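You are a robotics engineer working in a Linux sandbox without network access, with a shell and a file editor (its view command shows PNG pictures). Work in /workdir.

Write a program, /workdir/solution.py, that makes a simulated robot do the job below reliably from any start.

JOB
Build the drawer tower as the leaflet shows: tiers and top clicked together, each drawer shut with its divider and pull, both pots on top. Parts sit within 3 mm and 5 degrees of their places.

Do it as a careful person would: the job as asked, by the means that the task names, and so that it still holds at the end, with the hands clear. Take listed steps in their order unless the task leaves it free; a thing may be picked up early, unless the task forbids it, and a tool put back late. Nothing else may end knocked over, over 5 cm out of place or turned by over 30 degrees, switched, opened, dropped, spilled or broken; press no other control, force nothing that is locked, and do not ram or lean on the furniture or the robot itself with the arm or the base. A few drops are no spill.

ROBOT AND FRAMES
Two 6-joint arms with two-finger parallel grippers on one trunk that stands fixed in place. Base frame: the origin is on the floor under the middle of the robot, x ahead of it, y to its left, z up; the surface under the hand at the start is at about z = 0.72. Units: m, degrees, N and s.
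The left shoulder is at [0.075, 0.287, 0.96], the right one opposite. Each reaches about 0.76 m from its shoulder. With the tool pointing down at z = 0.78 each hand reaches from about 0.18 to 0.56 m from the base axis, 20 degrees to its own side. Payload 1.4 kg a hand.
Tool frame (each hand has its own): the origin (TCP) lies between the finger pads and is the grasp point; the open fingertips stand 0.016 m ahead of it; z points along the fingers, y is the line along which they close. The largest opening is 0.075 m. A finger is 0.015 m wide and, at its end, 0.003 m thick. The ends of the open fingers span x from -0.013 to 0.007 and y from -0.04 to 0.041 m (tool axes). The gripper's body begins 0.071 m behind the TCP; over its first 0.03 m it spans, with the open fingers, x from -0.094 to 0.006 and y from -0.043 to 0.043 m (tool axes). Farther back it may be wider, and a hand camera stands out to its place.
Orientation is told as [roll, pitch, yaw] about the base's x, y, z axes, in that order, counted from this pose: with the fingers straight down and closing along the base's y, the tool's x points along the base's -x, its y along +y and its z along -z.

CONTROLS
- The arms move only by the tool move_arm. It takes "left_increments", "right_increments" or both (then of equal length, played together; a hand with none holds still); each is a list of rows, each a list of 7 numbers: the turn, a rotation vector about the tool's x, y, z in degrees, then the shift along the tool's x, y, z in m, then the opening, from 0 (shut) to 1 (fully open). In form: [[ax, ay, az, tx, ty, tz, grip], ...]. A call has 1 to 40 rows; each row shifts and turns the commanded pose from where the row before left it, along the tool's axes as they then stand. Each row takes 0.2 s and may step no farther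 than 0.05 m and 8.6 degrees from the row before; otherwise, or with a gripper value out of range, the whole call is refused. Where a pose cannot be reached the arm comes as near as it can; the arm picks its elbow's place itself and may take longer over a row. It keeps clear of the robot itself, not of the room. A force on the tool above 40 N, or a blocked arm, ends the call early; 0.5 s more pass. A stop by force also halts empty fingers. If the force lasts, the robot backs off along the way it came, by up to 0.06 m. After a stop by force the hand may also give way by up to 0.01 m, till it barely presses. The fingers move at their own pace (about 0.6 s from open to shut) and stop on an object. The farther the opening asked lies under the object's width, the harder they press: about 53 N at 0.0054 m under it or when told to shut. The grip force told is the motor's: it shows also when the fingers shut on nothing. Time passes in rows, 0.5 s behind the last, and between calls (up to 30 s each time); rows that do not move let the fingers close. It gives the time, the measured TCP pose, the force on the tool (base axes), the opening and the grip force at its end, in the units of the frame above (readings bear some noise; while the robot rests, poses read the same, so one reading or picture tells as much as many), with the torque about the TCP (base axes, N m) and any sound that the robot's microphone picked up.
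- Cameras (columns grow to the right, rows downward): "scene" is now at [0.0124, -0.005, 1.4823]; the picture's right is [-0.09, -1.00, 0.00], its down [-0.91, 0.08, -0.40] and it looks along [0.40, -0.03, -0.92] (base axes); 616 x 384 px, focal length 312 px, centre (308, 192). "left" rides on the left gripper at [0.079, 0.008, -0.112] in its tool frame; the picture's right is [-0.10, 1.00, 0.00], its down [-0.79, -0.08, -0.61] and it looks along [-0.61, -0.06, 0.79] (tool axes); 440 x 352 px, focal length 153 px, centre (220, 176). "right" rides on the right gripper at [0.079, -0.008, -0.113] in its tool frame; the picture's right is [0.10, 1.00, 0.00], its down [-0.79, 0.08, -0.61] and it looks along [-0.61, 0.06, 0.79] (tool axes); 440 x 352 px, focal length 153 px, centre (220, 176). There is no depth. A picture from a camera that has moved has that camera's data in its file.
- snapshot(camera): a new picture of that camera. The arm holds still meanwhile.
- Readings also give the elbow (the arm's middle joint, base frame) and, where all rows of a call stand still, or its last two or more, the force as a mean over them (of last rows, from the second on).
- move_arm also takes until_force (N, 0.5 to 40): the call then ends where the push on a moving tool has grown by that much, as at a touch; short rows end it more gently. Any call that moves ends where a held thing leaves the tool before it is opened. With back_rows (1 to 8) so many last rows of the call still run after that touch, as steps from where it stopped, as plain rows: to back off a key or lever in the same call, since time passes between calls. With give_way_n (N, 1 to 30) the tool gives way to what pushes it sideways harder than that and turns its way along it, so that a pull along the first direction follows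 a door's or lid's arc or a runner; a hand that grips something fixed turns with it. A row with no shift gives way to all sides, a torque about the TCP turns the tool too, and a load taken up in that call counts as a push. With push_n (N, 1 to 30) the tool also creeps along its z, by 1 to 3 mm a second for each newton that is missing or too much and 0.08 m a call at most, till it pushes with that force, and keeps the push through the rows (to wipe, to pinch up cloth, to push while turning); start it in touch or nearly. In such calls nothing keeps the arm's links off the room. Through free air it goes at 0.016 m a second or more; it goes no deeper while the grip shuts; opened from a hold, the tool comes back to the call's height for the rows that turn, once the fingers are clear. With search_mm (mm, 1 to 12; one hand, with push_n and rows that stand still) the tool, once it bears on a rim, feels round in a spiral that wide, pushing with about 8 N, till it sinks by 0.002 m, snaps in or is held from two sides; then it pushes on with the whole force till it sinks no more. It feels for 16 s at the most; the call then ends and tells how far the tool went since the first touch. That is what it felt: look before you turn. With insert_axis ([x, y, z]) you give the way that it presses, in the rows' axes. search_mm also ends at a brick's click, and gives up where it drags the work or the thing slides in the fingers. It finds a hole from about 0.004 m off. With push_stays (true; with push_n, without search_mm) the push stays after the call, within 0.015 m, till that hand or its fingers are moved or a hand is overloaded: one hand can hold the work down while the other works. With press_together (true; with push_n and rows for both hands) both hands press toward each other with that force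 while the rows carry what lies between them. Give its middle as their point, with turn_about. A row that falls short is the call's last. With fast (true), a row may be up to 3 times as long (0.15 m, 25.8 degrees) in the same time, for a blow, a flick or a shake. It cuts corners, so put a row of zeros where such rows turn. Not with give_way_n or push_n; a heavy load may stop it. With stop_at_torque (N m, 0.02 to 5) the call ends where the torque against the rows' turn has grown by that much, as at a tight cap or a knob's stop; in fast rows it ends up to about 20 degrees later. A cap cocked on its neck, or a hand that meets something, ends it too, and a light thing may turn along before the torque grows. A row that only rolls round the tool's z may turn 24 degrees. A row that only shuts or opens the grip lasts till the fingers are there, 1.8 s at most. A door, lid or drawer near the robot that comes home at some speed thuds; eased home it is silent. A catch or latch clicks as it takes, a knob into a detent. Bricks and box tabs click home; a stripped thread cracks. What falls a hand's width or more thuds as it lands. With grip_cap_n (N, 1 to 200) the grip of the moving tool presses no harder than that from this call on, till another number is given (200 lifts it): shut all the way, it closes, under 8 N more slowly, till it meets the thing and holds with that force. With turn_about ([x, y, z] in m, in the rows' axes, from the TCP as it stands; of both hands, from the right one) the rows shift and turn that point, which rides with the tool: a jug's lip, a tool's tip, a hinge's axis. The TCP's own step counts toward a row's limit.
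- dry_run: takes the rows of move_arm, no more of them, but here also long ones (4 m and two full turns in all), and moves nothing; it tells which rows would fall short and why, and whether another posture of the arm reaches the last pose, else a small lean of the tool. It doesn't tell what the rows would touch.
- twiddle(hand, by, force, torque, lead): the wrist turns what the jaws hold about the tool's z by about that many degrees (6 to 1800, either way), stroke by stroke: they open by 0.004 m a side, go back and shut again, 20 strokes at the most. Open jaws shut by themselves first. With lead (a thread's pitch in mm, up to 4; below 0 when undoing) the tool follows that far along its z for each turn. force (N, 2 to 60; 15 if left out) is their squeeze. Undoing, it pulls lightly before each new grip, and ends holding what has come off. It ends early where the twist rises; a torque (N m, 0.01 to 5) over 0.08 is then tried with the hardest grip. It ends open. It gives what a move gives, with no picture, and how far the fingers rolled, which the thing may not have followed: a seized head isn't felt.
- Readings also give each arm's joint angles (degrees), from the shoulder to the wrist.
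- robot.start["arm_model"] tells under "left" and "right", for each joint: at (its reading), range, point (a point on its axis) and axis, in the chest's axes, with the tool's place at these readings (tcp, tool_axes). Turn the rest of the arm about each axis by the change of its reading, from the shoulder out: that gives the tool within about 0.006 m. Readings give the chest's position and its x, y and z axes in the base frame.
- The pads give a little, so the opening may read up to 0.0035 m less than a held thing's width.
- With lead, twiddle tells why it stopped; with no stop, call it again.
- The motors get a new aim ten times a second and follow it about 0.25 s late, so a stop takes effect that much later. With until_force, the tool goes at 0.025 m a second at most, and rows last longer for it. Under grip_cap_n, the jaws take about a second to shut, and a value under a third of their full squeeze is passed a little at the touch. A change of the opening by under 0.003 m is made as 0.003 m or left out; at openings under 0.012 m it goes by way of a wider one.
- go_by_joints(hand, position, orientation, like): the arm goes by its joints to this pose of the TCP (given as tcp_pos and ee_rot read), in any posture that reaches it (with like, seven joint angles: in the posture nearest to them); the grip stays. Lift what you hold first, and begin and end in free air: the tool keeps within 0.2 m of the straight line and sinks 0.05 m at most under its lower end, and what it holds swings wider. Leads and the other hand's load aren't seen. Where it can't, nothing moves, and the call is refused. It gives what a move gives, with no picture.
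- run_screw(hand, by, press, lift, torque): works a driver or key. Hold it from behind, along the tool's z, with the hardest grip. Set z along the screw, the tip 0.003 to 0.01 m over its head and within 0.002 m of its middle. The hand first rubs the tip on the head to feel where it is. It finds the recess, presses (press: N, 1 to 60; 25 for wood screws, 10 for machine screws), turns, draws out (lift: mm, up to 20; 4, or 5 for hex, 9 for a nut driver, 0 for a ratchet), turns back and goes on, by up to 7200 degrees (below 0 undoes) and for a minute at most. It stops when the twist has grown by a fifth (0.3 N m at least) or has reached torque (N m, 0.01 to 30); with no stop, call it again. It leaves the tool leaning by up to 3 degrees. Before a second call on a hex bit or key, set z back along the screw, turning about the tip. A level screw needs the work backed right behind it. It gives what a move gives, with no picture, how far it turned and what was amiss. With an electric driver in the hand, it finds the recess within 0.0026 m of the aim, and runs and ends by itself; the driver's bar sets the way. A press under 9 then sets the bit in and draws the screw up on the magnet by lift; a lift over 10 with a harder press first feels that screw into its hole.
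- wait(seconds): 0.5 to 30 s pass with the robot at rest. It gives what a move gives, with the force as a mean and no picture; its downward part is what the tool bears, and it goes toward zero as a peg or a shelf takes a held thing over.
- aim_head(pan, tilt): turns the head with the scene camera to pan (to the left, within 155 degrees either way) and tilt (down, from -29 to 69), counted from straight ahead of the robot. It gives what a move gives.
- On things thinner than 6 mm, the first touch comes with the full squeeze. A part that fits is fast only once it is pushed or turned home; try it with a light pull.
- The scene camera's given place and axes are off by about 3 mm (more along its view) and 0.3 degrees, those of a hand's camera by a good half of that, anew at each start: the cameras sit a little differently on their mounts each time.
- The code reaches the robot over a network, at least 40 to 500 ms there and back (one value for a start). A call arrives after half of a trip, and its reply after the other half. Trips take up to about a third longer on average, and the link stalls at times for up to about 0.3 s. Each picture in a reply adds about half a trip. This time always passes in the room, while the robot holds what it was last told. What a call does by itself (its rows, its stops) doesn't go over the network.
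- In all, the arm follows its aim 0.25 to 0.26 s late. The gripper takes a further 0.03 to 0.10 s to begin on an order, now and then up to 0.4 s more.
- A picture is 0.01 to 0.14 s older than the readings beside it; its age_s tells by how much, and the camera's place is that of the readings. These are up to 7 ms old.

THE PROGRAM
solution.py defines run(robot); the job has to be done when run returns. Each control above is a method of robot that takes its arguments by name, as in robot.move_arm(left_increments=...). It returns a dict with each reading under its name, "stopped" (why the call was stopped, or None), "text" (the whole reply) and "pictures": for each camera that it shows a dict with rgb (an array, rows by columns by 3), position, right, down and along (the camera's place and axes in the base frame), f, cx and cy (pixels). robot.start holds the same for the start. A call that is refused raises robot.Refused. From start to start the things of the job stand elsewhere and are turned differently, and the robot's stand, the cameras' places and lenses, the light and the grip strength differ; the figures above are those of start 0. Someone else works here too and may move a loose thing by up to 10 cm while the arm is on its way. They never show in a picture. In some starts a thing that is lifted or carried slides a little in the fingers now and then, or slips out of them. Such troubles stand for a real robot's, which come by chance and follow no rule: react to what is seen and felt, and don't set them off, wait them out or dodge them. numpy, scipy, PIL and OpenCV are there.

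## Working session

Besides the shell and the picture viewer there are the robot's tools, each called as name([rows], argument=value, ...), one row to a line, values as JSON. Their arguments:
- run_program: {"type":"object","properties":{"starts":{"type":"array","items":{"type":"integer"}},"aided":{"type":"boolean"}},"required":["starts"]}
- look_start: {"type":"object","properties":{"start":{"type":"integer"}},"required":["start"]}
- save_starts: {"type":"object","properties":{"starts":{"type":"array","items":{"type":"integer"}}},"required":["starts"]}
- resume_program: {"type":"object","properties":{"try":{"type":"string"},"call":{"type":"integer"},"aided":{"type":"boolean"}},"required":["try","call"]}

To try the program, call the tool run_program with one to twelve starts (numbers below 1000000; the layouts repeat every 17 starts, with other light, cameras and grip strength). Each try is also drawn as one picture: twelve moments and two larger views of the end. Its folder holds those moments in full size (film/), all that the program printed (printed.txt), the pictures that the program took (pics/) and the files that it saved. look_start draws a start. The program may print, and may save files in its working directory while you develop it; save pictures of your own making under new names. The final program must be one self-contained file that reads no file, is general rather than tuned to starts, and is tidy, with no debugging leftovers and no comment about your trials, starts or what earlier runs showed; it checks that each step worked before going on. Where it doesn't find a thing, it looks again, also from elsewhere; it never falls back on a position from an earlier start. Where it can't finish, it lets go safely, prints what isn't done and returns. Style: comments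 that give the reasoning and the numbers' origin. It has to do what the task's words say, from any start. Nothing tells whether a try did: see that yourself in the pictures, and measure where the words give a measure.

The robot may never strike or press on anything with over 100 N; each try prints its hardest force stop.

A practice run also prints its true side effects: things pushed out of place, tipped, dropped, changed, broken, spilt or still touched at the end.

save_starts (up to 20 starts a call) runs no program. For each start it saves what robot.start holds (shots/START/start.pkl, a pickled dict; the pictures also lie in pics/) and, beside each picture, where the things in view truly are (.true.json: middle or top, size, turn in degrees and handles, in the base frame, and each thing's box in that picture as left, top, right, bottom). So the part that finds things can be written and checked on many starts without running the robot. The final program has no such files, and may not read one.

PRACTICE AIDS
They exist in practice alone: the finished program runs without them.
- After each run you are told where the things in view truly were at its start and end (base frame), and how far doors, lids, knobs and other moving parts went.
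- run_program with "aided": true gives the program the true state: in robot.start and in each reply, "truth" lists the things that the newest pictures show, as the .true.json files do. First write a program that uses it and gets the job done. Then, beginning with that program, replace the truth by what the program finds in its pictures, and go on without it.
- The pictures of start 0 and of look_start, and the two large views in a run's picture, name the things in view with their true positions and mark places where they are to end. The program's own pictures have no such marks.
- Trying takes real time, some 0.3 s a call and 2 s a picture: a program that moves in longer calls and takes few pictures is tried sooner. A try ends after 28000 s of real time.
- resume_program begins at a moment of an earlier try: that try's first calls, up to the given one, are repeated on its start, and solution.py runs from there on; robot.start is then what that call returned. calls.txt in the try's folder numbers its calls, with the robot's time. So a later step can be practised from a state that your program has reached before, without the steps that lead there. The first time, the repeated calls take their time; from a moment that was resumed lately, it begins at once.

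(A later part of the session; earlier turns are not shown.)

```bash
cd /workdir && cat src/10_geometry.py src/20_shapes.py src/25_belief.py
```

```text
import contextlib
import functools
import itertools
import operator
from collections import namedtuple
from types import SimpleNamespace

import cv2
import numpy as np
from scipy.linalg import block_diag
from scipy.spatial import ConvexHull
from scipy.spatial.transform import Rotation

MM = 1e-3
DEG = np.pi / 180
first_of = operator.itemgetter(0)  # options are tuples with their cost or score first


# ---------------------------------------------------------------------------------------------
# Poses are 4 x 4 matrices. A small motion is (shift, turn) in base axes, about the pose's origin.
# ---------------------------------------------------------------------------------------------

def turn(vector):
    return cv2.Rodrigues(np.asarray(vector, float))[0]


def turn_of(matrix):
    return Rotation.from_matrix(matrix).as_rotvec()


def pose(position=(0, 0, 0), axes=None):
    T = np.eye(4)
    T[:3, 3] = position
    if axes is not None:
        T[:3, :3] = axes
    return T


def upright(x, y, z, yaw=0.0):
    return pose((x, y, z), turn((0, 0, yaw)))


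def inverse(T):
    return pose(-T[:3, :3].T @ T[:3, 3], T[:3, :3].T)


def moved(T, motion):
    return pose(T[:3, 3] + motion[:3], turn(motion[3:]) @ T[:3, :3])


def lifted(T, height):
    return pose(T[:3, 3] + (0, 0, height), T[:3, :3])


def motion_to(goal, T):
    return np.r_[goal[:3, 3] - T[:3, 3], turn_of(goal[:3, :3] @ T[:3, :3].T)]


def distances(poses, T):
    return np.linalg.norm(poses[..., :3, 3] - T[:3, 3], axis=-1)


def carry(T, points):
    return points @ T[:3, :3].T + T[:3, 3]


def yaw_of(T):
    return np.arctan2(T[1, 0] - T[0, 1], T[0, 0] + T[1, 1])


def tilt_of(T):
    return np.arccos(np.clip(T[2, 2], -1, 1))


def wrapped(angle):
    return (angle + np.pi) % (2 * np.pi) - np.pi


def unit(v):
    return v / np.maximum(np.linalg.norm(v, axis=-1, keepdims=True), 1e-12)


def squared_up(matrix):
    """The rotation nearest to a matrix of rounded readings."""
    U, _, V = np.linalg.svd(matrix)
    return U @ V


def skew(v):
    return np.array([[0, -v[2], v[1]], [v[2], 0, -v[0]], [-v[1], v[0], 0]])


def lever(offset):
    """Turns a small motion about one origin into the same motion about an origin that far away."""
    matrix = np.eye(6)
    matrix[:3, 3:] = -skew(offset)
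    return matrix


def spread(mm, degrees):
    """Standard deviations along and about three axes."""
    return np.r_[np.ones(3) * mm * MM, np.ones(3) * degrees * DEG]


def alongside(T, other, mm, degrees):
    return (np.abs(motion_to(T, other)) < spread(mm, degrees)).all()


def turned_about(point, vector):
    R = turn(vector)
    return pose(point - R @ point, R)


# ---------------------------------------------------------------------------------------------
# Shapes, in mm. A part's origin is the middle of its underside, its front is -y. The sizes were
# measured on close-up pictures of the parts from several sides.
# ---------------------------------------------------------------------------------------------

def box(x0, x1, y0, y1, z0, z1):
    return np.array(list(itertools.product((x0, x1), (y0, y1), (z0, z1))), float)


def both_sides(*boxes):
    return list(boxes) + [(-b[1], -b[0]) + b[2:] for b in boxes]


def square_frame(x, y, inner, outer, z0, z1):
    return [(x - outer, x - inner, y - outer, y + outer, z0, z1), (x + inner, x + outer, y - outer, y + outer, z0, z1),
            (x - inner, x + inner, y - outer, y - inner, z0, z1), (x - inner, x + inner, y + inner, y + outer, z0, z1)]


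def circle(radius, z, count, x=0.0, y=0.0):
    angles = np.arange(count) * 2 * np.pi / count
    return np.c_[x + radius * np.cos(angles), y + radius * np.sin(angles), np.full(count, z)]


class Solid:
    """A union of convex lumps, each given by its corners: hides what is behind it, and collides."""

    def __init__(self, lumps):
        self.lumps = [np.asarray(lump, float) * MM for lump in lumps]
        faces = [np.unique(ConvexHull(lump).equations.round(7), axis=0) for lump in self.lumps]
        most = max(map(len, faces))
        self.planes = np.array([np.resize(f, (most, 4)) for f in faces])
        corners = np.vstack(self.lumps)
        self.low, self.high = corners.min(0), corners.max(0)
        self.middle = (self.low + self.high) / 2
        self.radius = np.linalg.norm(corners - self.middle, axis=1).max()

    def distance(self, points):
        """How far each point lies outside (never more than the true distance)."""
        return (self.planes[..., :3] @ points.T + self.planes[..., 3:]).max(1).min(0)

    def hit(self, origin, rays):
        """For unit rays: how far the first face is (inf for a miss), and its normal."""
        normals = self.planes[..., :3]
        height = normals @ origin + self.planes[..., 3]
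        slope = normals @ rays.T
        with np.errstate(divide='ignore', invalid='ignore'):
            depth = -height[..., None] / slope
        entering = np.where(slope < 0, depth, -np.inf)
        near = entering.max(1)
        near[(near > np.where(slope >= 0, depth, np.inf).min(1)) | (near < 0)] = np.inf
        lump, index = near.argmin(0), np.arange(len(rays))
        return near[lump, index], normals[lump, entering[lump, :, index].argmax(1)]

    def skin(self, spacing):
        """Points along the lumps' edges and across their faces."""
        points = []
        for lump in self.lumps:
            for face in ConvexHull(lump).simplices:
                for a, b in itertools.combinations(lump[face], 2):
                    points.append(np.linspace(a, b, int(np.linalg.norm(b - a) / spacing) + 2))
        points = np.vstack(points)
        return points[np.unique((points / spacing * 1.5).round(), axis=0, return_index=True)[1]]


class Shape(Solid):
    """A solid with points along its outer edges, each with the normals of the two faces that meet
    there and the radius to which the edge is rounded. Turned by its period, it is the same again."""

    def __init__(self, boxes, spacing, rounding=0.0, rims=(), lumps=(), posts=(), period=360):
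        super().__init__([box(*b[:6]) for b in boxes] + list(lumps))
        edges = []
        limits = np.array([b[:6] for b in boxes], float).reshape(-1, 3, 2)
        for b, axis, i, j in itertools.product(range(len(boxes)), range(3), (0, 1), (0, 1)):
            u, v = [k for k in range(3) if k != axis]
            first, second = np.eye(3)[u] * (2 * i - 1), np.eye(3)[v] * (2 * j - 1)
            low, high = limits[b, axis]
            count = max(1, int((high - low) / spacing))
            points = np.zeros((count, 3))
            points[:, axis] = low + (high - low) * (np.arange(count) + 0.5) / count
            points[:, u], points[:, v] = limits[b, u, i], limits[b, v, j]
            # An edge of one box is an edge of the whole only where no other box adjoins it.
            for offset in (first - second, second - first, first + second):
                probe = (points + 0.05 * offset)[:, None]
                points = points[~((probe > limits[..., 0]) & (probe < limits[..., 1])).all(2).any(1)]
            radius = boxes[b][6] if len(boxes[b]) > 6 else rounding
            edges += [np.r_[p, first, second, radius] for p in points]
        for x, y, z, radius, outward, up in rims:
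            for d in circle(1, 0, int(2 * np.pi * radius / spacing)):
                edges.append(np.r_[d * radius + (x, y, z), d * outward, 0, 0, up, rounding])
        # A cylinder's outline is that of a square post with its four edges rounded all the way.
        for radius, height in posts:
            for a, b, z in itertools.product((-1, 1), (-1, 1), np.arange(spacing, height - 1, spacing)):
                edges.append(np.r_[a * radius, b * radius, z, a, 0, 0, 0, b, 0, radius])
        edges = np.array(edges)
        self.points, self.rounding = edges[:, :3] * MM, edges[:, 9] * MM
        self.first, self.second = edges[:, 3:6], edges[:, 6:9]
        self.outline, self.period = self.skin(8 * MM), period * DEG


def nearest_alike(shape, T, other):
    """Of the poses that a shape's symmetry makes the same as T, the one nearest to the other."""
    return T @ upright(0, 0, 0, shape.period * np.round(yaw_of(inverse(T) @ other) / shape.period))


TABLE_TOP, BOARD_TOP = 0.72, 0.726  # the work board is 6 mm thick
TIER = Shape(both_sides((43, 52, -62, 62, 6.7, 44)) + [(-52, 52, -62, 62, 0, 6.7), (-43, 43, 57.5, 62, 6.7, 44)], 3, 0.3,
             lumps=[box(x - 2, x + 2, y - 2, y + 2, 44, 50) for x in (-47.5, 47.5) for y in (-45, 55)])
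DRAWER = Shape(both_sides((39.4, 42.4, -59.4, 59.4, 4, 35), (11, 39.4, -59.4, -56.4, 4, 35),
                          (35.4, 39.4, 7, 10, 4, 32), (35.4, 39.4, 14, 17, 4, 32))
               + [(-42.4, 42.4, -59.4, 59.4, 0, 4), (-39.4, 39.4, 56.4, 59.4, 4, 35), (-11, 11, -59.4, -56.4, 4, 15.5)],
               3, 0.3)
TRAY = Shape(both_sides((49, 52, -62, 62, 9, 21)) + square_frame(20, -28, 20.6, 22.8, 9, 15)
             + [(-52, 52, -62, 62, 0, 9), (-49, 49, -62, -59, 9, 21), (-49, 49, 59, 62, 9, 21)], 3, 0.3,
             rims=[(-20, 28, 15, 22.7, -1, 1), (-20, 28, 15, 24.9, 1, 1)])
PULL = Shape([(-8, 8, -12, 2, 0, 18.5, 1.5), (-15, 15, 2, 5, 0, 19.5), (-10.5, 10.5, 5, 9, 0, 19.5),
              (-15, 15, 9, 12, 0, 19.5)], 1.3, 0.7)
DIVIDER = Shape([(-39, 39, -1.5, 1.5, 0, 30)], 1.5, 0.3, period=180)
POT = Shape(square_frame(0, 0, 17, 20, 3, 34) + [(-20, 20, -20, 20, 0, 3)], 2, 0.3, period=90)
CUP = Shape([], 2, 0.3, rims=[(0, 0, 60, 22, 1, 1), (0, 0, 60, 19, -1, 1), (0, 0, 0, 22, 1, -1)], posts=[(22, 60)],
            lumps=[np.vstack([circle(22, 0, 16), circle(22, 60, 16)])], period=1)
HOLDER = Shape([(-30, 30, -7, -2, 0, 9), (-30, 30, 2, 7, 0, 9)], 3)


def finger_slice(z, back, thickness):
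    return [(x, y, z) for x in (back, 7) for y in (0, thickness)]


# The gripper in its tool frame: a finger (its pad at y = 0) is a blade that widens and thickens
# toward its root. Behind the fingers come their slide, the motor, and the camera on its stalk.
FINGER_SLICES = [finger_slice(16, -8.5, 3), finger_slice(-12, -33, 8.5), finger_slice(-40, -60, 19),
                 finger_slice(-50, -94, 23), finger_slice(-71, -94, 23)]
FINGERS = {side: Solid([np.array(a + b) * (1, side, 1) for a, b in zip(FINGER_SLICES, FINGER_SLICES[1:])])
           for side in (-1, 1)}
PALM = Solid([box(-94, 7, -43, 43, -101, -63), box(-80, -8, -36, 36, -215, -101)])
STALK = Solid([box(64, 100, -24, 24, -135, -98), box(-8, 70, -12, 12, -150, -115)])
# The plate that carries both arms, in the base frame.
PLATE = Solid([box(-70, 160, -415, 415, 782, 850)])
# Where the leaflet may be, counted from the middle of the board with x toward its far edge.
LEAFLET = Solid([[(x + lean, y, z) for x in (205, 400) for y in (-260, 260) for lean, z in ((0, 0), (70, 300))]])


# ---------------------------------------------------------------------------------------------
# The belief: a Kalman filter over the poses of all parts and the errors of arms and cameras.
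# ---------------------------------------------------------------------------------------------

class Belief:
    """One vector with one covariance, so that a picture of one thing corrects all that is tied to it."""

    def __init__(self):
        self.values, self.covariance, self.frames = np.zeros(0), np.zeros((0, 0)), []

    def enrol(self, frame, deviations):
        slot = len(self.values) + np.arange(len(deviations))
        self.values = np.r_[self.values, np.zeros(len(slot))]
        self.covariance = block_diag(self.covariance, np.diag(deviations ** 2))
        self.frames.append(frame)
        return slot

    def set(self, values):
        self.values = values
        for frame in sorted(self.frames, key=Frame.depth):
            frame.refresh()

    def snapshot(self):
        return self.values, self.covariance.copy(), [(frame.anchor, frame.carrier) for frame in self.frames]

    def restore(self, snapshot):
        values, covariance, anchors = snapshot
        self.covariance = covariance.copy()
        for frame, (anchor, carrier) in zip(self.frames, anchors):
            frame.anchor, frame.carrier = anchor, carrier
        self.set(values)

    def mix(self, slot, rows, noise):
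        """The errors in a slot become these combinations of all errors, plus fresh noise."""
        self.covariance[slot] = rows @ self.covariance
        self.covariance[:, slot] = self.covariance @ rows.T
        self.covariance[slot, slot] += noise ** 2


class Frame:
    """An estimated pose that rides on a carrier (None for the base). Its errors are counted along
    and about its own axes; its jacobian tells how it moves with each value of the belief."""

    def __init__(self, belief, anchor, deviations, carrier=None):
        self.belief, self.anchor, self.carrier = belief, anchor, carrier
        self.slot = belief.enrol(self, deviations)

    def depth(self):
        return self.carrier.depth() + 1 if self.carrier else 0

    def rides_on(self, other):
        return self.carrier is other or (self.carrier is not None and self.carrier.rides_on(other))

    def refresh(self):
        error = self.belief.values[self.slot]
        self.local = self.anchor @ pose(error[:3], turn(error[3:]))
        self.pose = self.carrier.pose @ self.local if self.carrier else self.local
        self.jacobian = self.share_of(self.carrier)
        self.jacobian[:3, self.slot[:3]] = self.jacobian[3:, self.slot[3:]] = self.pose[:3, :3]

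    def share_of(self, other):
        if other is None:
            return np.zeros((6, len(self.belief.values)))
        return lever(self.pose[:3, 3] - other.pose[:3, 3]) @ other.jacobian

    def against(self, other):
        """The jacobian of this frame's motion as seen from the other."""
        return self.jacobian - self.share_of(other)

    def put(self, T, deviations, carrier=None, remembered=0.0):
        """Sets the frame at pose T on a carrier. Along the axes marked in remembered, T derives from
        the estimate so far and inherits its errors."""
        rows = np.kron(np.eye(2), T[:3, :3].T) @ self.against(carrier)
        self.belief.mix(self.slot, rows * (np.ones(6) * remembered)[:, None], deviations)
        self.anchor, self.carrier = inverse(carrier.pose) @ T if carrier else T, carrier
        values = self.belief.values.copy()
        values[self.slot] = 0
        self.belief.set(values)

    def loosen(self, deviations):
        self.belief.covariance[self.slot, self.slot] += deviations ** 2

    def doubt(self, other):
        """The standard deviations of its motion as seen from the other frame, in base axes."""
        rows = self.against(other)
        return np.sqrt(np.einsum('ij,ij->i', rows @ self.belief.covariance, rows))


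class Thing(Frame):
    """A part of the kit, or a fixed thing that is only in the way."""

    def __init__(self, belief, name, shape, colour):
        super().__init__(belief, np.eye(4), np.zeros(6))
        self.name, self.shape, self.colour = name, shape, colour
        self.found = self.examined = self.built = self.home = False
        self.lead = 0.0  # the evidence so far that it does not stand turned half round
        self.tries = 0  # at pushing it home

    @property
    def solid(self):
        return self.shape, self.pose, self.colour

    def body(self):
        """The part on which it rests in the end, if it has been built in; else itself."""
        return self.carrier.body() if isinstance(self.carrier, Thing) else self

    def forget(self):
        self.found = self.examined = False
        self.put(self.pose, np.zeros(6))

    def turn_nearest_to(self, T):
        self.put(nearest_alike(self.shape, self.pose, T), np.zeros(6), self.carrier, remembered=1)
```

```bash
cd /workdir && cat src/30_vision.py
```

```text
# ---------------------------------------------------------------------------------------------
# Vision: the edges of the known shapes are laid over the edges in the pictures.
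# ---------------------------------------------------------------------------------------------

# Each colour as (ln red/green, ln blue/green), which shading leaves alone.
COLOURS = {'board': (-0.21, 0.23), 'purple': (0.13, 0.51), 'pink': (0.51, 0.28), 'teal': (-0.75, -0.04),
           'yellow': (0.14, -1.02), 'blue': (-0.62, 0.56), 'orange': (0.66, -0.88), 'green': (-1.05, -0.96),
           'grey': (-0.02, 0.00), 'wood': (0.20, -0.38)}
EDGE_NOISE = 0.5  # px; several times the grain's effect, as neighbouring points share their errors
EDGE_SLACK = 0.45 * MM  # how far a true edge may lie from the drawn one; it counts from close by
SHAPE_NOISE = spread(0.15, 0.1)  # no picture tells a pose better than the shapes are known
SIZE_NOISE = 0.6 * MM  # of a shape's apparent radius, which is all that tells its distance


def sigmoid(x):
    return 1 / (1 + np.exp(-np.clip(x, -30, 30)))


def lookup(image, pixels, method=cv2.INTER_LINEAR):
    shape = pixels.shape[:-1]
    pixels = pixels.reshape(-1, shape[-1], 2).astype(np.float32)
    values = cv2.remap(image, pixels, None, method, borderMode=cv2.BORDER_REPLICATE)
    return values.reshape(shape + image.shape[2:])


def camera_pose(picture):
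    return pose(picture['position'], squared_up(np.array([picture['right'], picture['down'], picture['along']]).T))


class View:
    """A picture, with the frame of its camera, the hands in it and the share of each colour in each pixel."""

    def __init__(self, picture, frame, hands):
        self.rgb, self.frame = np.asarray(picture['rgb'], np.float32), frame
        self.eye_pose = frame.pose
        self.hands = [(solid, inverse(frame.pose) @ T) for solid, T, _ in hands]
        self.f, self.centre = picture['f'], np.array([picture['cx'], picture['cy']]) - 0.5
        self.smooth = cv2.GaussianBlur(self.rgb, (0, 0), 0.7)
        self.slopes = [cv2.Sobel(self.smooth, -1, *order) / 8 for order in ((1, 0), (0, 1))]
        logs = np.log(self.smooth + 4)
        self.chroma = np.dstack([logs[..., 0] - logs[..., 1], logs[..., 2] - logs[..., 1]])

    def light_on(self, board_pixels):
        """The colour cast and the exposure, from pixels of which most show the board; None if too few do."""
        columns, rows = board_pixels.astype(int).T
        casts, levels, cast = self.chroma[rows, columns] - COLOURS['board'], self.smooth[rows, columns, 1], 0
        for width in (0.22, 0.12, 0.08):
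            near = np.linalg.norm(casts - cast, axis=1) < width
            if near.sum() < 25:
                return None
            cast = np.median(casts[near], 0).astype(np.float32)
        return cast, np.median(levels[near])

    def sort_colours(self, cast, level):
        chroma = self.chroma - cast
        # Gloss bleaches a colour, so it may lie anywhere on a stretch of its line from grey.
        odds = {}
        for name, colour in COLOURS.items():
            colour = np.float32(colour)
            least, most = (1, 1) if name in ('grey', 'wood') else (0.8, 1.2) if name == 'board' else (0.65, 2)
            along = np.clip(chroma @ colour / (colour @ colour), least, most)
            miss = ((chroma - along[..., None] * colour) ** 2).sum(2)
            odds[name] = 1 / (miss + 0.004) ** 3
        total = sum(odds.values())
        self.share = {name: value / total for name, value in odds.items()}
        self.share['grey'] *= sigmoid((self.smooth[..., 1] / level - 0.7) * 12)  # the gripper is grey too, but dark

    @property
    def eye(self):
        return self.frame.pose[:3, 3]

    def local(self, points):
        return (points - self.eye) @ self.frame.pose[:3, :3]

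    def project(self, points):
        local = self.local(points)
        return local[..., :2] / np.maximum(local[..., 2:], 1e-3) * self.f + self.centre

    def rays(self, pixels):
        return unit(np.c_[(pixels - self.centre) / self.f, np.ones(len(pixels))]) @ self.frame.pose[:3, :3].T

    def on_level(self, pixels, z):
        rays = self.rays(pixels)
        return self.eye + rays * (z - self.eye[2]) / np.minimum(rays[:, 2:], -1e-3)

    def pixel_size(self, point):
        return np.linalg.norm(point - self.eye) / self.f

    def inside(self, pixels, border=4):
        return ((pixels > border) & (pixels < np.array(self.rgb.shape[1::-1]) - 1 - border)).all(-1)

    def first_hits(self, pixels, solids):
        """Per pixel: the depth, the index among solids (one past them for a hand) and the normal of the nearest surface."""
        rays, hands = self.rays(pixels), [(solid, self.frame.pose @ T, None) for solid, T in self.hands]
        depth, owner, normal = np.full(len(rays), np.inf), np.full(len(rays), -1), np.zeros((len(rays), 3))
        for index, (solid, T, _) in enumerate(solids + hands):
            offset = carry(T, solid.middle) - self.eye
            near = np.flatnonzero(offset @ offset - (rays @ offset).clip(0) ** 2 < solid.radius ** 2)
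            if len(near):
                d, n = solid.hit(carry(inverse(T), self.eye), rays[near] @ T[:3, :3])
                closer = d < depth[near]
                near = near[closer]
                depth[near], owner[near], normal[near] = d[closer], min(index, len(solids)), n[closer] @ T[:3, :3].T
        return depth, owner, normal


class Edges:
    """The edge points that a view should show of a thing at pose T, among other solids."""

    def __init__(self, view, thing, T, others, most=None):
        self.view, self.thing, self.own = view, thing, view.share[thing.colour]
        shape = thing.shape
        chosen = slice(None, None, max(1, len(shape.points) // most) if most else 1)
        first, second, radius = shape.first[chosen], shape.second[chosen], shape.rounding[chosen, None]
        axis = shape.points[chosen] - radius * (first + second)
        sight = unit(carry(inverse(T), view.eye) - axis)
        a, b = (first * sight).sum(1, keepdims=True), (second * sight).sum(1, keepdims=True)
        # With one face turned away the edge is an outline, which touches the rounding at a tangent;
        # with both in sight it is a crease, seen at the rounding's middle.
        outline = a * b < 0
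        outward = unit(np.where(outline, np.abs(b) * first + np.abs(a) * second, first + second))
        self.points, self.tangents, self.outline = axis + radius * outward, np.cross(first, second), outline[:, 0]
        pixels, self.normals, stretch = self.drawn(T)
        side = ((view.project(carry(T, self.points + 1e-4 * outward)) - pixels) * self.normals).sum(1)
        self.tangents[side < 0] *= -1  # so that each normal in the picture points away from the thing
        self.normals[side < 0] *= -1
        local = view.local(carry(T, self.points))
        reach = np.linalg.norm(local, axis=1)
        keep = (np.maximum(a, b)[:, 0] > 0.02) & (self.outline | (radius[:, 0] < 1 * MM))
        keep &= view.inside(pixels) & (local[:, 2] > 0.02) & (stretch * reach / view.f > 0.3)
        self.slack = np.hypot(1, EDGE_SLACK * view.f / np.maximum(local[:, 2], 0.02))  # the unit of misses, in px
        self.select(keep)
        pixels, reach = pixels[keep], reach[keep]

        solids = [(shape, T, thing.colour)] + others
        probes = pixels[None] + np.array([-2.0, -0.8, 0.8, 2.0, 0.0])[:, None, None] * self.normals
        depth, owner, normal = view.first_hits(probes.reshape(-1, 2), solids)
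        depth, owner, normal = depth.reshape(5, -1), owner.reshape(5, -1), normal.reshape(5, -1, 3)
        same = np.array([colour == thing.colour for _, _, colour in solids] + [False])[owner]
        self.border = self.outline & same[1] & ~same[2] & ~same[3]
        self.alone = np.all([(owner[i] == owner[i + 1]) & (np.linalg.norm(normal[i] - normal[i + 1], axis=1) < 0.6)
                             for i in (0, 2)], 0)
        # What stands in front may lie a little elsewhere than believed, so keep off its borders.
        self.select((depth[4] > reach - 2.5 * MM) & ~((owner > 0) & (depth < reach - 3 * MM)).any(0))

    def __len__(self):
        return len(self.points)

    def select(self, keep):
        for name in ('points', 'tangents', 'normals', 'outline', 'slack', 'border', 'alone'):
            if hasattr(self, name):
                setattr(self, name, getattr(self, name)[keep])

    def drawn(self, T):
        """Where the points fall in the picture, the edges' normals there, and px per m along them."""
        pixels = self.view.project(carry(T, self.points))
        along = self.view.project(carry(T, self.points + 1e-4 * self.tangents)) - pixels
        return pixels, unit(along)[:, ::-1] * (1, -1), np.linalg.norm(along, axis=1) / 1e-4

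    def scores(self, T, shifts):
        """How well the picture bears out pose T with each of many shifts, from 0 to about 1."""
        if len(self) < 4:
            return np.zeros(len(shifts))
        pixels = self.view.project(carry(T, self.points)[:, None] + shifts)
        normals = self.drawn(T)[1][:, None]
        slope = sum(lookup(s, pixels) * normals[..., k, None] for k, s in enumerate(self.view.slopes))
        strength = np.minimum(np.linalg.norm(slope, axis=2) / 8, 1)
        within = lookup(self.own, pixels - 1.5 * normals)
        contrast = (within - lookup(self.own, pixels + 1.5 * normals))[self.border].sum(0) / max(self.border.sum(), 10)
        return 0.6 * contrast + 0.5 * (strength * within).mean(0)

    def measure(self, reach):
        """Finds each point's edge within reach, as the steepest step in colour."""
        pixels, self.normals, _ = self.drawn(self.thing.pose)
        offsets = np.arange(-reach - 0.75, reach + 0.76, 0.25)
        across = self.normals * self.slack[:, None]
        line = pixels[:, None] + offsets[:, None] * across[:, None]
        along = (self.normals[:, ::-1] * (-1, 1))[:, None]
        profile = sum(lookup(self.view.rgb, line + k * along, cv2.INTER_CUBIC) for k in (-1, 0, 1)) / 3
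        steep = np.linalg.norm(profile[:, 4:] - profile[:, :-4], axis=2)
        offsets, line = offsets[3:-3], line[:, 3:-3]
        before, peak, after = steep[:, :-2], steep[:, 1:-1], steep[:, 2:]
        step = 1.5 * self.normals[:, None]
        within, without = lookup(self.own, line - step), lookup(self.own, line + step)
        fitting = np.where(self.border[:, None], within * (1.25 - without), np.maximum(within, without)) + 0.02
        merit = (peak > before) * (peak >= after) * np.minimum(peak, 30) * fitting
        merit *= np.exp(-1.2 * (offsets / reach) ** 2)
        best = np.arange(len(pixels)), merit.argmax(1)
        a, b, c = before[best], peak[best], after[best]
        offset = offsets[best[1]] + 0.125 * (a - c) / np.minimum(a - 2 * b + c, -1e-6)
        self.found = pixels + offset[:, None] * across
        self.weights = (merit[best] > 0) * np.clip((b - 5) / 15, 0, 1) * np.minimum(2 * fitting[best], 1)
        # A thin wall's edges could be taken for each other, so wide searches use the borders alone.
        self.weights *= np.where(self.border, 1, 0.4 if reach < 2 else 0.03) * np.where(self.alone, 1, 0.4)

    def misses(self):
        """The points' misses, and their change with a motion of the thing against the camera."""
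        view, T = self.view, self.thing.pose
        world = carry(T, self.points)
        local, normals = view.local(world), self.normals / self.slack[:, None]
        pull = np.c_[normals, -(normals * local[:, :2]).sum(1) / local[:, 2]] * view.f / local[:, 2:]
        pull = pull @ view.frame.pose[:3, :3].T
        return ((view.project(world) - self.found) * normals).sum(1), np.c_[pull, np.cross(world - T[:3, 3], pull)]

    def hits(self):
        return (np.abs(self.misses()[0]) < 0.9) & (self.weights > 0.04)

    def support(self):
        """The share of the border points that lie on an edge of the right colour."""
        return self.hits()[self.border].sum() / max(self.border.sum(), 1)

    def inner_support(self):
        """The same for all points but those on a thin wall's inner edges, which blur into each other."""
        chosen = self.border | self.alone
        return self.hits()[chosen].sum() / max(chosen.sum(), 1)

    def evidence(self):
        """For comparing poses: points on an edge count for a pose, the others against it."""
        return (self.hits() * (1.5 - np.abs(self.misses()[0])) - 0.5).sum()


def search(view, things, others, pivot, radius, turns, reluctance=0.0):
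    """Tries the things together at a grid of shifts in the pivot's xy plane and at turns about its z;
    the farthest lose the reluctance from their score. Returns the best score and its transform."""
    pitch = 1.5 * view.pixel_size(pivot[:3, 3])
    axis = np.arange(-int(radius / pitch), int(radius / pitch) + 1) * pitch
    shifts = np.array([(x, y, 0) for x in axis for y in axis if np.hypot(x, y) <= radius]) @ pivot[:3, :3].T
    results, drawn_at = [], np.inf
    for angle in turns:
        spin = turned_about(pivot[:3, 3], angle * pivot[:3, 2])
        poses = [spin @ thing.pose for thing in things]
        if abs(angle - drawn_at) > 9 * DEG:
            solids = [(thing.shape, T, thing.colour) for thing, T in zip(things, poses)]
            sets = [Edges(view, thing, poses[i], solids[:i] + solids[i + 1:] + others, 300)
                    for i, thing in enumerate(things)]
            drawn_at = angle
        scores = sum(edges.scores(T, shifts) * len(edges) for edges, T in zip(sets, poses))
        scores = scores / max(1, sum(map(len, sets)))
        scores = scores - reluctance * ((shifts ** 2).sum(1) / radius ** 2 + (angle / max(*turns, DEG)) ** 2)
        results.append((scores.max(), pose(shifts[scores.argmax()]) @ spin))
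    return max(results, key=first_of)


FILL = 0.2


class Patch:
    """Where a view shows a colour, and where that says little: behind the solids, before one of the
    same colour, and before whatever lies beyond the board."""

    def __init__(self, view, colour, solids, off_board):
        rows, columns = view.rgb.shape[:2]
        pixels = np.dstack(np.meshgrid(np.arange(0, columns, 2), np.arange(0, rows, 2))).reshape(-1, 2)
        depth, owner, _ = view.first_hits(pixels, solids)
        vague = np.where(owner < 0, off_board(view.on_level(pixels, BOARD_TOP)) > 0,
                         np.array([other == colour for _, _, other in solids] + [False])[owner])
        self.view, self.known = view, np.c_[np.minimum(depth, 9), vague].reshape(-1, (columns + 1) // 2, 2).astype(np.float32)
        self.gap = cv2.distanceTransform((view.share[colour] < 0.5).astype(np.uint8), cv2.DIST_L2, 5)

    def misfit(self, points):
        """For each row of points: how badly they keep within the patch, and how little of it they fill."""
        pixels, reach = self.view.project(points), np.linalg.norm(points - self.view.eye, axis=-1)
        known = lookup(self.known, pixels / 2, cv2.INTER_NEAREST)
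        hidden = (reach > known[..., 0] + 2 * MM) | ~self.view.inside(pixels, 0)
        size = reach / self.view.f
        outside = np.where(hidden, 0.4, np.log1p(lookup(self.gap, pixels) * size / (2 * MM)) + 0.3 * known[..., 1])
        offsets = (pixels - pixels.mean(1, keepdims=True)) * size[..., None]
        return outside.mean(1) - FILL * np.log(np.linalg.det(offsets.swapaxes(1, 2) @ offsets))


def tumble(patches, shape, middles):
    """Turns the shape any way at each of these places, and jiggles each try, ever more gently, into
    the patches. Returns the best poses that are unlike each other."""
    random, count = np.random.default_rng(0), len(middles)
    points = random.permutation(shape.outline)[:80] - shape.middle
    turns, costs = Rotation.random(count, random).as_matrix(), np.full(count, np.inf)
    for size in np.geomspace(0.5, 0.02, 70):
        new_turns = Rotation.from_rotvec(random.normal(0, size, (count, 3)) * random.random((count, 1))).as_matrix() @ turns
        new_middles = middles + random.normal(0, size * (shape.radius / 2 + 0.015), (count, 3)) * random.random((count, 1))
        world = points @ new_turns.swapaxes(1, 2) + new_middles[:, None]
        new_costs = sum(patch.misfit(world) for patch in patches) + np.maximum(TABLE_TOP - world[..., 2].min(1), 0) / 0.01
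        better = new_costs < costs
        turns[better], middles[better], costs[better] = new_turns[better], new_middles[better], new_costs[better]
    poses = []
    for i in np.argsort(costs):
        T = pose(middles[i] - turns[i] @ shape.middle, turns[i])
        if len(poses) < 24 and not any(alongside(T, nearest_alike(shape, other, T), 0.4 * shape.radius / MM, 20) for other in poses):
            poses.append(T)
    return poses


def fit(views, things, solids_besides, reach, guesses=None):
    """Updates the belief so that the things' drawn edges lie on the seen ones, sought within a reach (px)
    that shrinks. A guess is a transform that a search found for a thing; it only sets where the fit
    starts. Returns the Edges of each thing in each view."""
    belief = views[0].frame.belief
    prior, covariance = belief.values, belief.covariance
    reaches = [px for px in (6, 4, 3, 2, 1.5, 1) if px <= reach]

    def update(terms):
        H, g = np.zeros_like(covariance), np.zeros_like(prior)
        for view, thing, stiffness, slope in terms:
            rows = thing.against(view.frame)
            H += rows.T @ stiffness @ rows
            g += rows.T @ slope
        system = np.eye(len(prior)) + covariance @ H
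        belief.set(prior + np.linalg.solve(system, covariance @ (H @ (belief.values - prior) - g)))
        return system

    if guesses:
        stiffness = np.diag(spread(1, 1) ** -2)
        update([(views[0], thing, stiffness, -stiffness @ motion_to(guess @ thing.pose, thing.pose))
                for thing, guess in guesses.items()])
    for stage, reach in enumerate(reaches):
        if stage in (0, len(reaches) - 2):
            sets = [Edges(view, thing, thing.pose, solids_besides([thing])) for view in views for thing in things]
            sets = [edges for edges in sets if len(edges)]
        for edges in sets:
            edges.measure(reach)
        for softness in (0.6, 0.3, 0.25):
            terms = []
            for edges in sets:
                miss, rows = edges.misses()
                weighted = rows.T * edges.weights / (1 + (miss / (softness * reach)) ** 2) / EDGE_NOISE ** 2
                depth = np.r_[edges.thing.pose[:3, 3] - edges.view.eye, 0, 0, 0] * SIZE_NOISE / edges.thing.shape.radius
                damping = np.linalg.inv(np.eye(6) + weighted @ rows @ (np.diag(SHAPE_NOISE ** 2) + np.outer(depth, depth)))
                terms.append((edges.view, edges.thing, damping @ weighted @ rows, damping @ weighted @ miss))
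            system = update(terms)
    posterior = np.linalg.solve(system, covariance)
    belief.covariance = (posterior + posterior.T) / 2
    return sets
```

```bash
cd /workdir && cat src/40_arm.py
```

```text
# ---------------------------------------------------------------------------------------------
# The arms. "Angles" are those of the links, which differ from what the motors read.
# ---------------------------------------------------------------------------------------------

JOINTS = [0, 1, 3, 4, 5, 6]  # of the seven readings, the third belongs to no joint
FINGERS_DOWN = np.diag([-1.0, 1.0, -1.0])
FULL_OPENING = 0.075
# Measured in free air: how far friction keeps each motor behind its aim, the play between motor and
# link to either side (only the unloaded first joint shows it), the trunk's lean, and how far each
# joint gives per metre that the gripper's weight has of leverage on it.
LAG = np.array([0.16, 0.33, 0.25, 0.2, 0.22, 0.25]) * DEG
PLAY = np.array([0.13, 0, 0, 0, 0, 0]) * DEG
LEAN = np.array([0, -1.1 * DEG, 0])
SAG = np.array([0, 0.7, 1.5, 5, 10, 10]) * DEG
STIFFNESS = np.array([75, 75, 75, 11.5, 11.5, 11.5])  # N m a radian, from pressing on the board
GRIPPER_WEIGHT_AT = np.array([-0.03, 0, -0.11])
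UNEXPLAINED = np.array([0.07, 0.04, 0.06, 0.1, 0.1, 0.15]) * DEG  # what that model leaves, anew after a move
# The gripper as the robot sees it when it keeps clear of itself; this and trunk_gaps are fitted to dry_run.
KEPT_OFF = Solid([box(-89, 7, -65, 65, -130, -41), box(-45, 8, -48, 48, -41, 16), box(0, 93, -19, 19, -139, -109)]).skin(0.02)


def trunk_gaps(tools):
    """How far each tool pose is from where the robot stops short of its plate or of an arm's foot."""
    x, y, z = (KEPT_OFF @ tools[:, :3, :3].swapaxes(1, 2) + tools[:, None, :3, 3]).T
    plate = np.max([x - 0.16, np.abs(y) - 0.435, 0.782 - z, z - 0.863], 0)
    foot = np.maximum(np.hypot(x - 0.06, np.abs(y) - 0.3) - 0.062, 0.8 - z)
    return np.minimum(plate, foot).min(0)


class Chain:
    """The arm's kinematics, for many sets of angles at once."""

    def __init__(self, start, side):
        model = start['arm_model'][side]
        chest = pose(start['chest position'], np.array(start['chest axes']).T)
        self.zero, self.limits = np.radians(model['at'])[JOINTS], np.radians(model['range'])[JOINTS]
        self.points = carry(chest, np.array(model['point'])[JOINTS])
        self.axes = unit(np.array(model['axis'])[JOINTS] @ chest[:3, :3].T)
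        self.tool = chest @ pose(model['tcp'], squared_up(np.array(model['tool_axes']).T))
        self.twists = np.array([np.r_[np.c_[skew(axis), np.cross(point, axis)], [np.zeros(4)]]
                                for axis, point in zip(self.axes, self.points)])

    def forward(self, angles):
        """The tool's poses, and their motion with each joint."""
        change = (angles - self.zero)[..., None, None]
        steps = np.eye(4) + np.sin(change) * self.twists + (1 - np.cos(change)) * (self.twists @ self.twists)
        for joint in range(1, 6):
            steps[..., joint, :, :] = steps[..., joint - 1, :, :] @ steps[..., joint, :, :]
        T = steps[..., 5, :, :] @ self.tool
        axes = (steps[..., :3, :3] @ self.axes[:, :, None])[..., 0]
        points = (steps[..., :3, :3] @ self.points[:, :, None])[..., 0] + steps[..., :3, 3]
        return T, np.concatenate([np.cross(axes, T[..., None, :3, 3] - points), axes], -1).swapaxes(-1, -2)

    def usual_angles(self, goals):
        """A start for solve: elbow up, the wrist straight, turned and rolled toward the goals."""
        wrist = goals[:, :3, 3] - 0.15 * goals[:, :3, 2] - self.points[0]
        home = self.tool[:3, 3] - self.points[0]
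        angles = np.tile(np.radians([0, 30, 85, 60, 90, 0]), (len(goals), 1))
        angles[:, 0] = self.zero[0] + self.axes[0, 2] * (np.arctan2(wrist[:, 1], wrist[:, 0]) - np.arctan2(*home[1::-1]))
        T, jacobian = self.forward(angles)
        left = T[:, :3, :3].swapaxes(1, 2) @ goals[:, :3, :3]
        sense = (jacobian[:, 3:, 5] * T[:, :3, 2]).sum(1)
        angles[:, 5] = sense * np.arctan2(left[:, 1, 0] - left[:, 0, 1], left[:, 0, 0] + left[:, 1, 1])
        return angles

    def solve(self, goals, near=None):
        """The angles for each goal, and whether they meet it."""
        angles = self.usual_angles(goals) if near is None else np.ones((len(goals), 1)) * near
        unsolved = np.arange(len(goals))
        for _ in range(16):
            T, jacobian = self.forward(angles[unsolved])
            miss = np.c_[goals[unsolved, :3, 3] - T[:, :3, 3], turn_of(goals[unsolved, :3, :3] @ T[:, :3, :3].swapaxes(1, 2))]
            across = jacobian.swapaxes(1, 2)
            step = np.linalg.solve(across @ jacobian + 1e-5 * np.eye(6), across @ miss[..., None])[..., 0]
            angles[unsolved] += step / np.maximum(np.abs(step).max(1, keepdims=True) / 0.5, 1)
            unsolved = unsolved[np.abs(miss).max(1) > 3e-5]
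            if not len(unsolved):
                break
        angles[:, 5] = wrapped(angles[:, 5])
        return angles, ~np.isin(np.arange(len(goals)), unsolved)


class Hand(Frame):
    """Where the tool truly is. Its values: each joint's offset, sag and passing error, and the shift and
    turn of the arm's foot. The deviations are those that pictures of the parts showed between arms."""

    def __init__(self, belief, chain, motors):
        deviations = np.r_[np.array([0.3, 1, 1, 3, 3, 3]) * DEG, np.array([0, 1.5, 2.5, 2, 3, 3]) * DEG, UNEXPLAINED,
                           spread((8, 5, 4), (0.4, 0.3, 0.3))]
        super().__init__(belief, np.eye(4), deviations)
        self.chain, self.motors, self.play = chain, motors, np.zeros(6)
        self.barred = []  # tool poses at which the robot stopped short of itself

    def leverage(self, angles):
        T, jacobian = self.chain.forward(angles)
        arm = (T[..., :3, :3] @ GRIPPER_WEIGHT_AT)[..., None]
        return jacobian[..., 4, :] * arm[..., 0, :] - jacobian[..., 3, :] * arm[..., 1, :] - jacobian[..., 2, :]

    def misreading(self, angles):
        """By how much the links' angles exceed the motors', play aside."""
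        offset, sag, passing, _ = self.belief.values[self.slot].reshape(4, 6)
        return offset + passing + (SAG + sag) * self.leverage(angles)

    def refresh(self):
        error, foot = self.belief.values[self.slot[18:]], self.chain.points[0]
        self.foot = pose(error[:3]) @ turned_about(foot, LEAN + error[3:])
        self.angles = self.motors + self.play + self.misreading(self.motors)
        T, jacobian = self.chain.forward(self.angles)
        self.pose = self.foot @ T
        self.jacobian = self.share_of(None)
        self.jacobian[:, self.slot] = np.c_[jacobian, jacobian * self.leverage(self.motors), jacobian, lever(T[:3, 3] - foot)]

    def advance(self, track):
        """Takes note of the motors' angles in the order in which they were passed."""
        travel = 0.0
        for motors in track:
            self.play = np.clip(self.play - (motors - self.motors), -PLAY, PLAY)
            travel += np.abs(motors - self.motors).max()
            self.motors = motors
        kept, slot = np.exp(-travel / (8 * DEG)), self.slot[12:18]
        self.belief.mix(slot, kept * np.eye(len(self.belief.values))[slot], np.sqrt(1 - kept ** 2) * UNEXPLAINED)
        values = self.belief.values.copy()
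        values[slot] *= kept
        self.belief.set(values)

    def unsettle(self):
        self.loosen(np.r_[np.zeros(12), 4 * UNEXPLAINED, np.zeros(6)])

    def poses(self, angles):
        return self.foot @ self.chain.forward(angles)[0]

    def solve(self, goals, near=None):
        """The angles for each goal, and how far the motors then stay inside their ranges (-1 out of reach)."""
        angles, met = self.chain.solve(inverse(self.foot) @ np.asarray(goals), near)
        motors, limits = angles - self.misreading(angles), self.chain.limits
        return angles, np.where(met, np.minimum(motors - limits[:, 0], limits[:, 1] - motors).min(1), -1)

    def trunk_room(self, angles):
        """The gaps to the trunk, up to 5 cm; less near poses where it has proved to be closer."""
        tools, room = self.chain.forward(angles - self.misreading(angles))[0], np.full(len(angles), 0.05)
        near = tools[:, 0, 3] < 0.36
        room[near] = np.minimum(trunk_gaps(tools[near]), 0.05)
        for T in self.barred:
            apart = distances(tools, T) + 0.08 * np.linalg.norm(tools[:, :3, :3] - T[:3, :3], axis=(1, 2))
            room -= np.clip(trunk_gaps(T[None]) + 4 * MM, 4 * MM, 0.06) * np.clip(2 - apart / 0.04, 0, 1)
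        return room


class Arm:
    """Moves one arm through given link angles, making up for friction and play."""

    def __init__(self, robot, belief, side):
        self.robot, self.side, self.reply = robot, side, robot.start
        self.chain = Chain(robot.start, side)
        self.hand = Hand(belief, self.chain, self.read_motors())
        self.mount = inverse(self.read_pose()) @ camera_pose(robot.start['pictures'][side])
        self.camera = Frame(belief, self.mount, spread((1.7, 1.7, 2.2), 0.2), self.hand)
        self.held, self.opening = None, FULL_OPENING
        # The aim is what the motors were last told, heading the way each last went (-1 to 1), and
        # droop what lies between aim and motors besides friction, as from a load.
        self.aim, self.heading, self.droop = self.hand.motors, np.zeros(6), np.zeros(6)
        self.in_step, self.snaps = True, 0
        self.bound_for, self.shunned = None, []  # the angles of its last errand, and of those that came to grief

    def reading(self, name):
        return self.reply[self.side + '_' + name]

    def read_pose(self):
        R = Rotation.from_euler('xyz', self.reading('ee_rot'), degrees=True).as_matrix()
        return pose(self.reading('tcp_pos'), R @ FINGERS_DOWN)

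    def read_motors(self):
        """The pose reads finer than the joint angles do, so these are worked out from it."""
        return self.chain.solve(self.read_pose()[None], np.radians(self.reading('joint angles'))[JOINTS])[0][0]

    def note(self, reply, track=()):
        self.reply = reply
        self.snaps += 'snap' in str(reply.get('heard'))
        self.hand.advance([*track, self.read_motors()])

    def solids(self):
        T, half = self.hand.pose, self.reading('gripper_width') / 2
        return [(PALM, T, None), (STALK, T, None)] + [(FINGERS[s], T @ pose((0, s * half, 0)), None) for s in (-1, 1)]

    def picture(self):
        reply = self.robot.snapshot(camera=self.side)
        picture = reply['pictures'][self.side]
        self.snaps += 'snap' in str(reply.get('heard'))
        tool = camera_pose(picture) @ inverse(self.mount)
        self.hand.advance(self.chain.solve(tool[None], self.hand.motors)[0])
        return picture

    def aims_for(self, path, pace, extra):
        """The motors' aims for a path, cut into rows; also the heading at its end."""
        angles, heading, aims = self.hand.angles, self.heading, [self.aim]
        for target, more in zip(path, extra):
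            heading = np.clip(heading + (target - angles) / (0.04 * DEG), -1, 1)
            aim = target - self.hand.misreading(target) + (PLAY + LAG) * heading + self.droop + more
            speeds = np.einsum('kij,j->ki', self.chain.forward(np.linspace(aims[-1], aim, 12))[1], aim - aims[-1])
            shift, turning = np.linalg.norm(speeds.reshape(-1, 2, 3), axis=2).max(0)
            count = int(max(shift / pace, max(turning, np.abs(aim - aims[-1]).max()) / (7.5 * DEG))) + 1
            aims += list(np.linspace(aims[-1], aim, count + 1)[1:])
            angles = target
        return aims[1:], heading

    def increments(self, aims):
        poses = self.chain.forward(np.array([self.aim, *aims]))[0]
        steps = [inverse(a) @ b for a, b in zip(poses, poses[1:])]
        return [np.r_[np.degrees(turn_of(T[:3, :3])), T[:3, 3], self.opening / FULL_OPENING].tolist() for T in steps]

    def follow(self, path, pace=0.04, free=True, extra=None, **options):
        """Goes through a list of angles, pace metres a row at most. Tells whether all rows ran."""
        aims, heading = self.aims_for(path, pace, np.zeros((len(path), 6)) if extra is None else extra)
        for first in range(0, len(aims), 40):
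            part = slice(first, first + 40)
            reply = self.robot.move_arm(**{self.side + '_increments': self.increments(aims[part])}, **options)
            if reply['stopped'] or 'out of reach' in reply['text']:
                self.note(reply)
                if "robot's body" in reply['text']:
                    self.hand.barred.append(self.read_pose())
                self.lose_step()
                return False
            self.note(reply, aims[part][:-2] if free else ())
            self.aim = aims[part][-1]
        self.heading = heading
        if free:
            behind = self.aim - self.hand.motors - LAG * heading - self.droop
            if (np.abs(self.chain.forward(self.aim)[1] @ behind) > spread(25, 5)).any():  # far more than friction explains
                self.lose_step()
                return False
            self.droop += 0.5 * np.clip(behind, -DEG, DEG)
        return True

    def give(self, angles, force, point):
        """How far the joints give when the tool presses down with a force at a point. Aiming that much
        beyond the contact presses straight, where aiming lower would bend the soft wrist aside."""
        T, jacobian = self.chain.forward(angles)
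        push = np.array([0, 0, -force])
        return jacobian.T @ np.r_[push, np.cross(point - (self.hand.foot @ T)[:3, 3], push)] / STIFFNESS

    def lose_step(self):
        """After a stop the commanded pose is known only roughly: about where the arm is."""
        self.aim, self.heading, self.droop, self.in_step = self.hand.motors, np.zeros(6), np.zeros(6), False

    def regain_step(self):
        """In free air: go_by_joints takes an absolute pose, which makes the commanded one known again."""
        if not self.in_step:
            self.aim = self.hand.motors
            T = self.chain.forward(self.aim)[0]
            angles = Rotation.from_matrix(T[:3, :3] @ FINGERS_DOWN).as_euler('xyz', degrees=True)
            with contextlib.suppress(self.robot.Refused):  # as at a joint's limit; it is tried again before the next way
                self.note(self.robot.go_by_joints(hand=self.side, position=T[:3, 3].tolist(), orientation=angles.tolist(),
                                                  like=self.reading('joint angles')))
                self.in_step = True
            self.heading, self.droop = np.zeros(6), np.zeros(6)

    def line(self, *goals, spacing=0.01):
        """The angles for straight lines through these tool poses; None if out of reach."""
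        poses = [self.hand.pose]
        for goal in goals:
            start = poses[-1]
            motion = motion_to(goal, start)
            count = int(max(np.linalg.norm(motion[:3]) / spacing, np.linalg.norm(motion[3:]) / (4 * DEG))) + 1
            poses += [moved(start, motion * (i + 1) / count) for i in range(count)]
        angles, margin = self.hand.solve(poses[1:], self.hand.angles)
        return list(angles) if margin.min() > 0 else None

    def grip(self, opening, **options):
        self.opening = opening
        rows = [[0, 0, 0, 0, 0, 0, opening / FULL_OPENING]]
        self.note(self.robot.move_arm(**{self.side + '_increments': rows}, **options))
        return self.reading('gripper_width')
```

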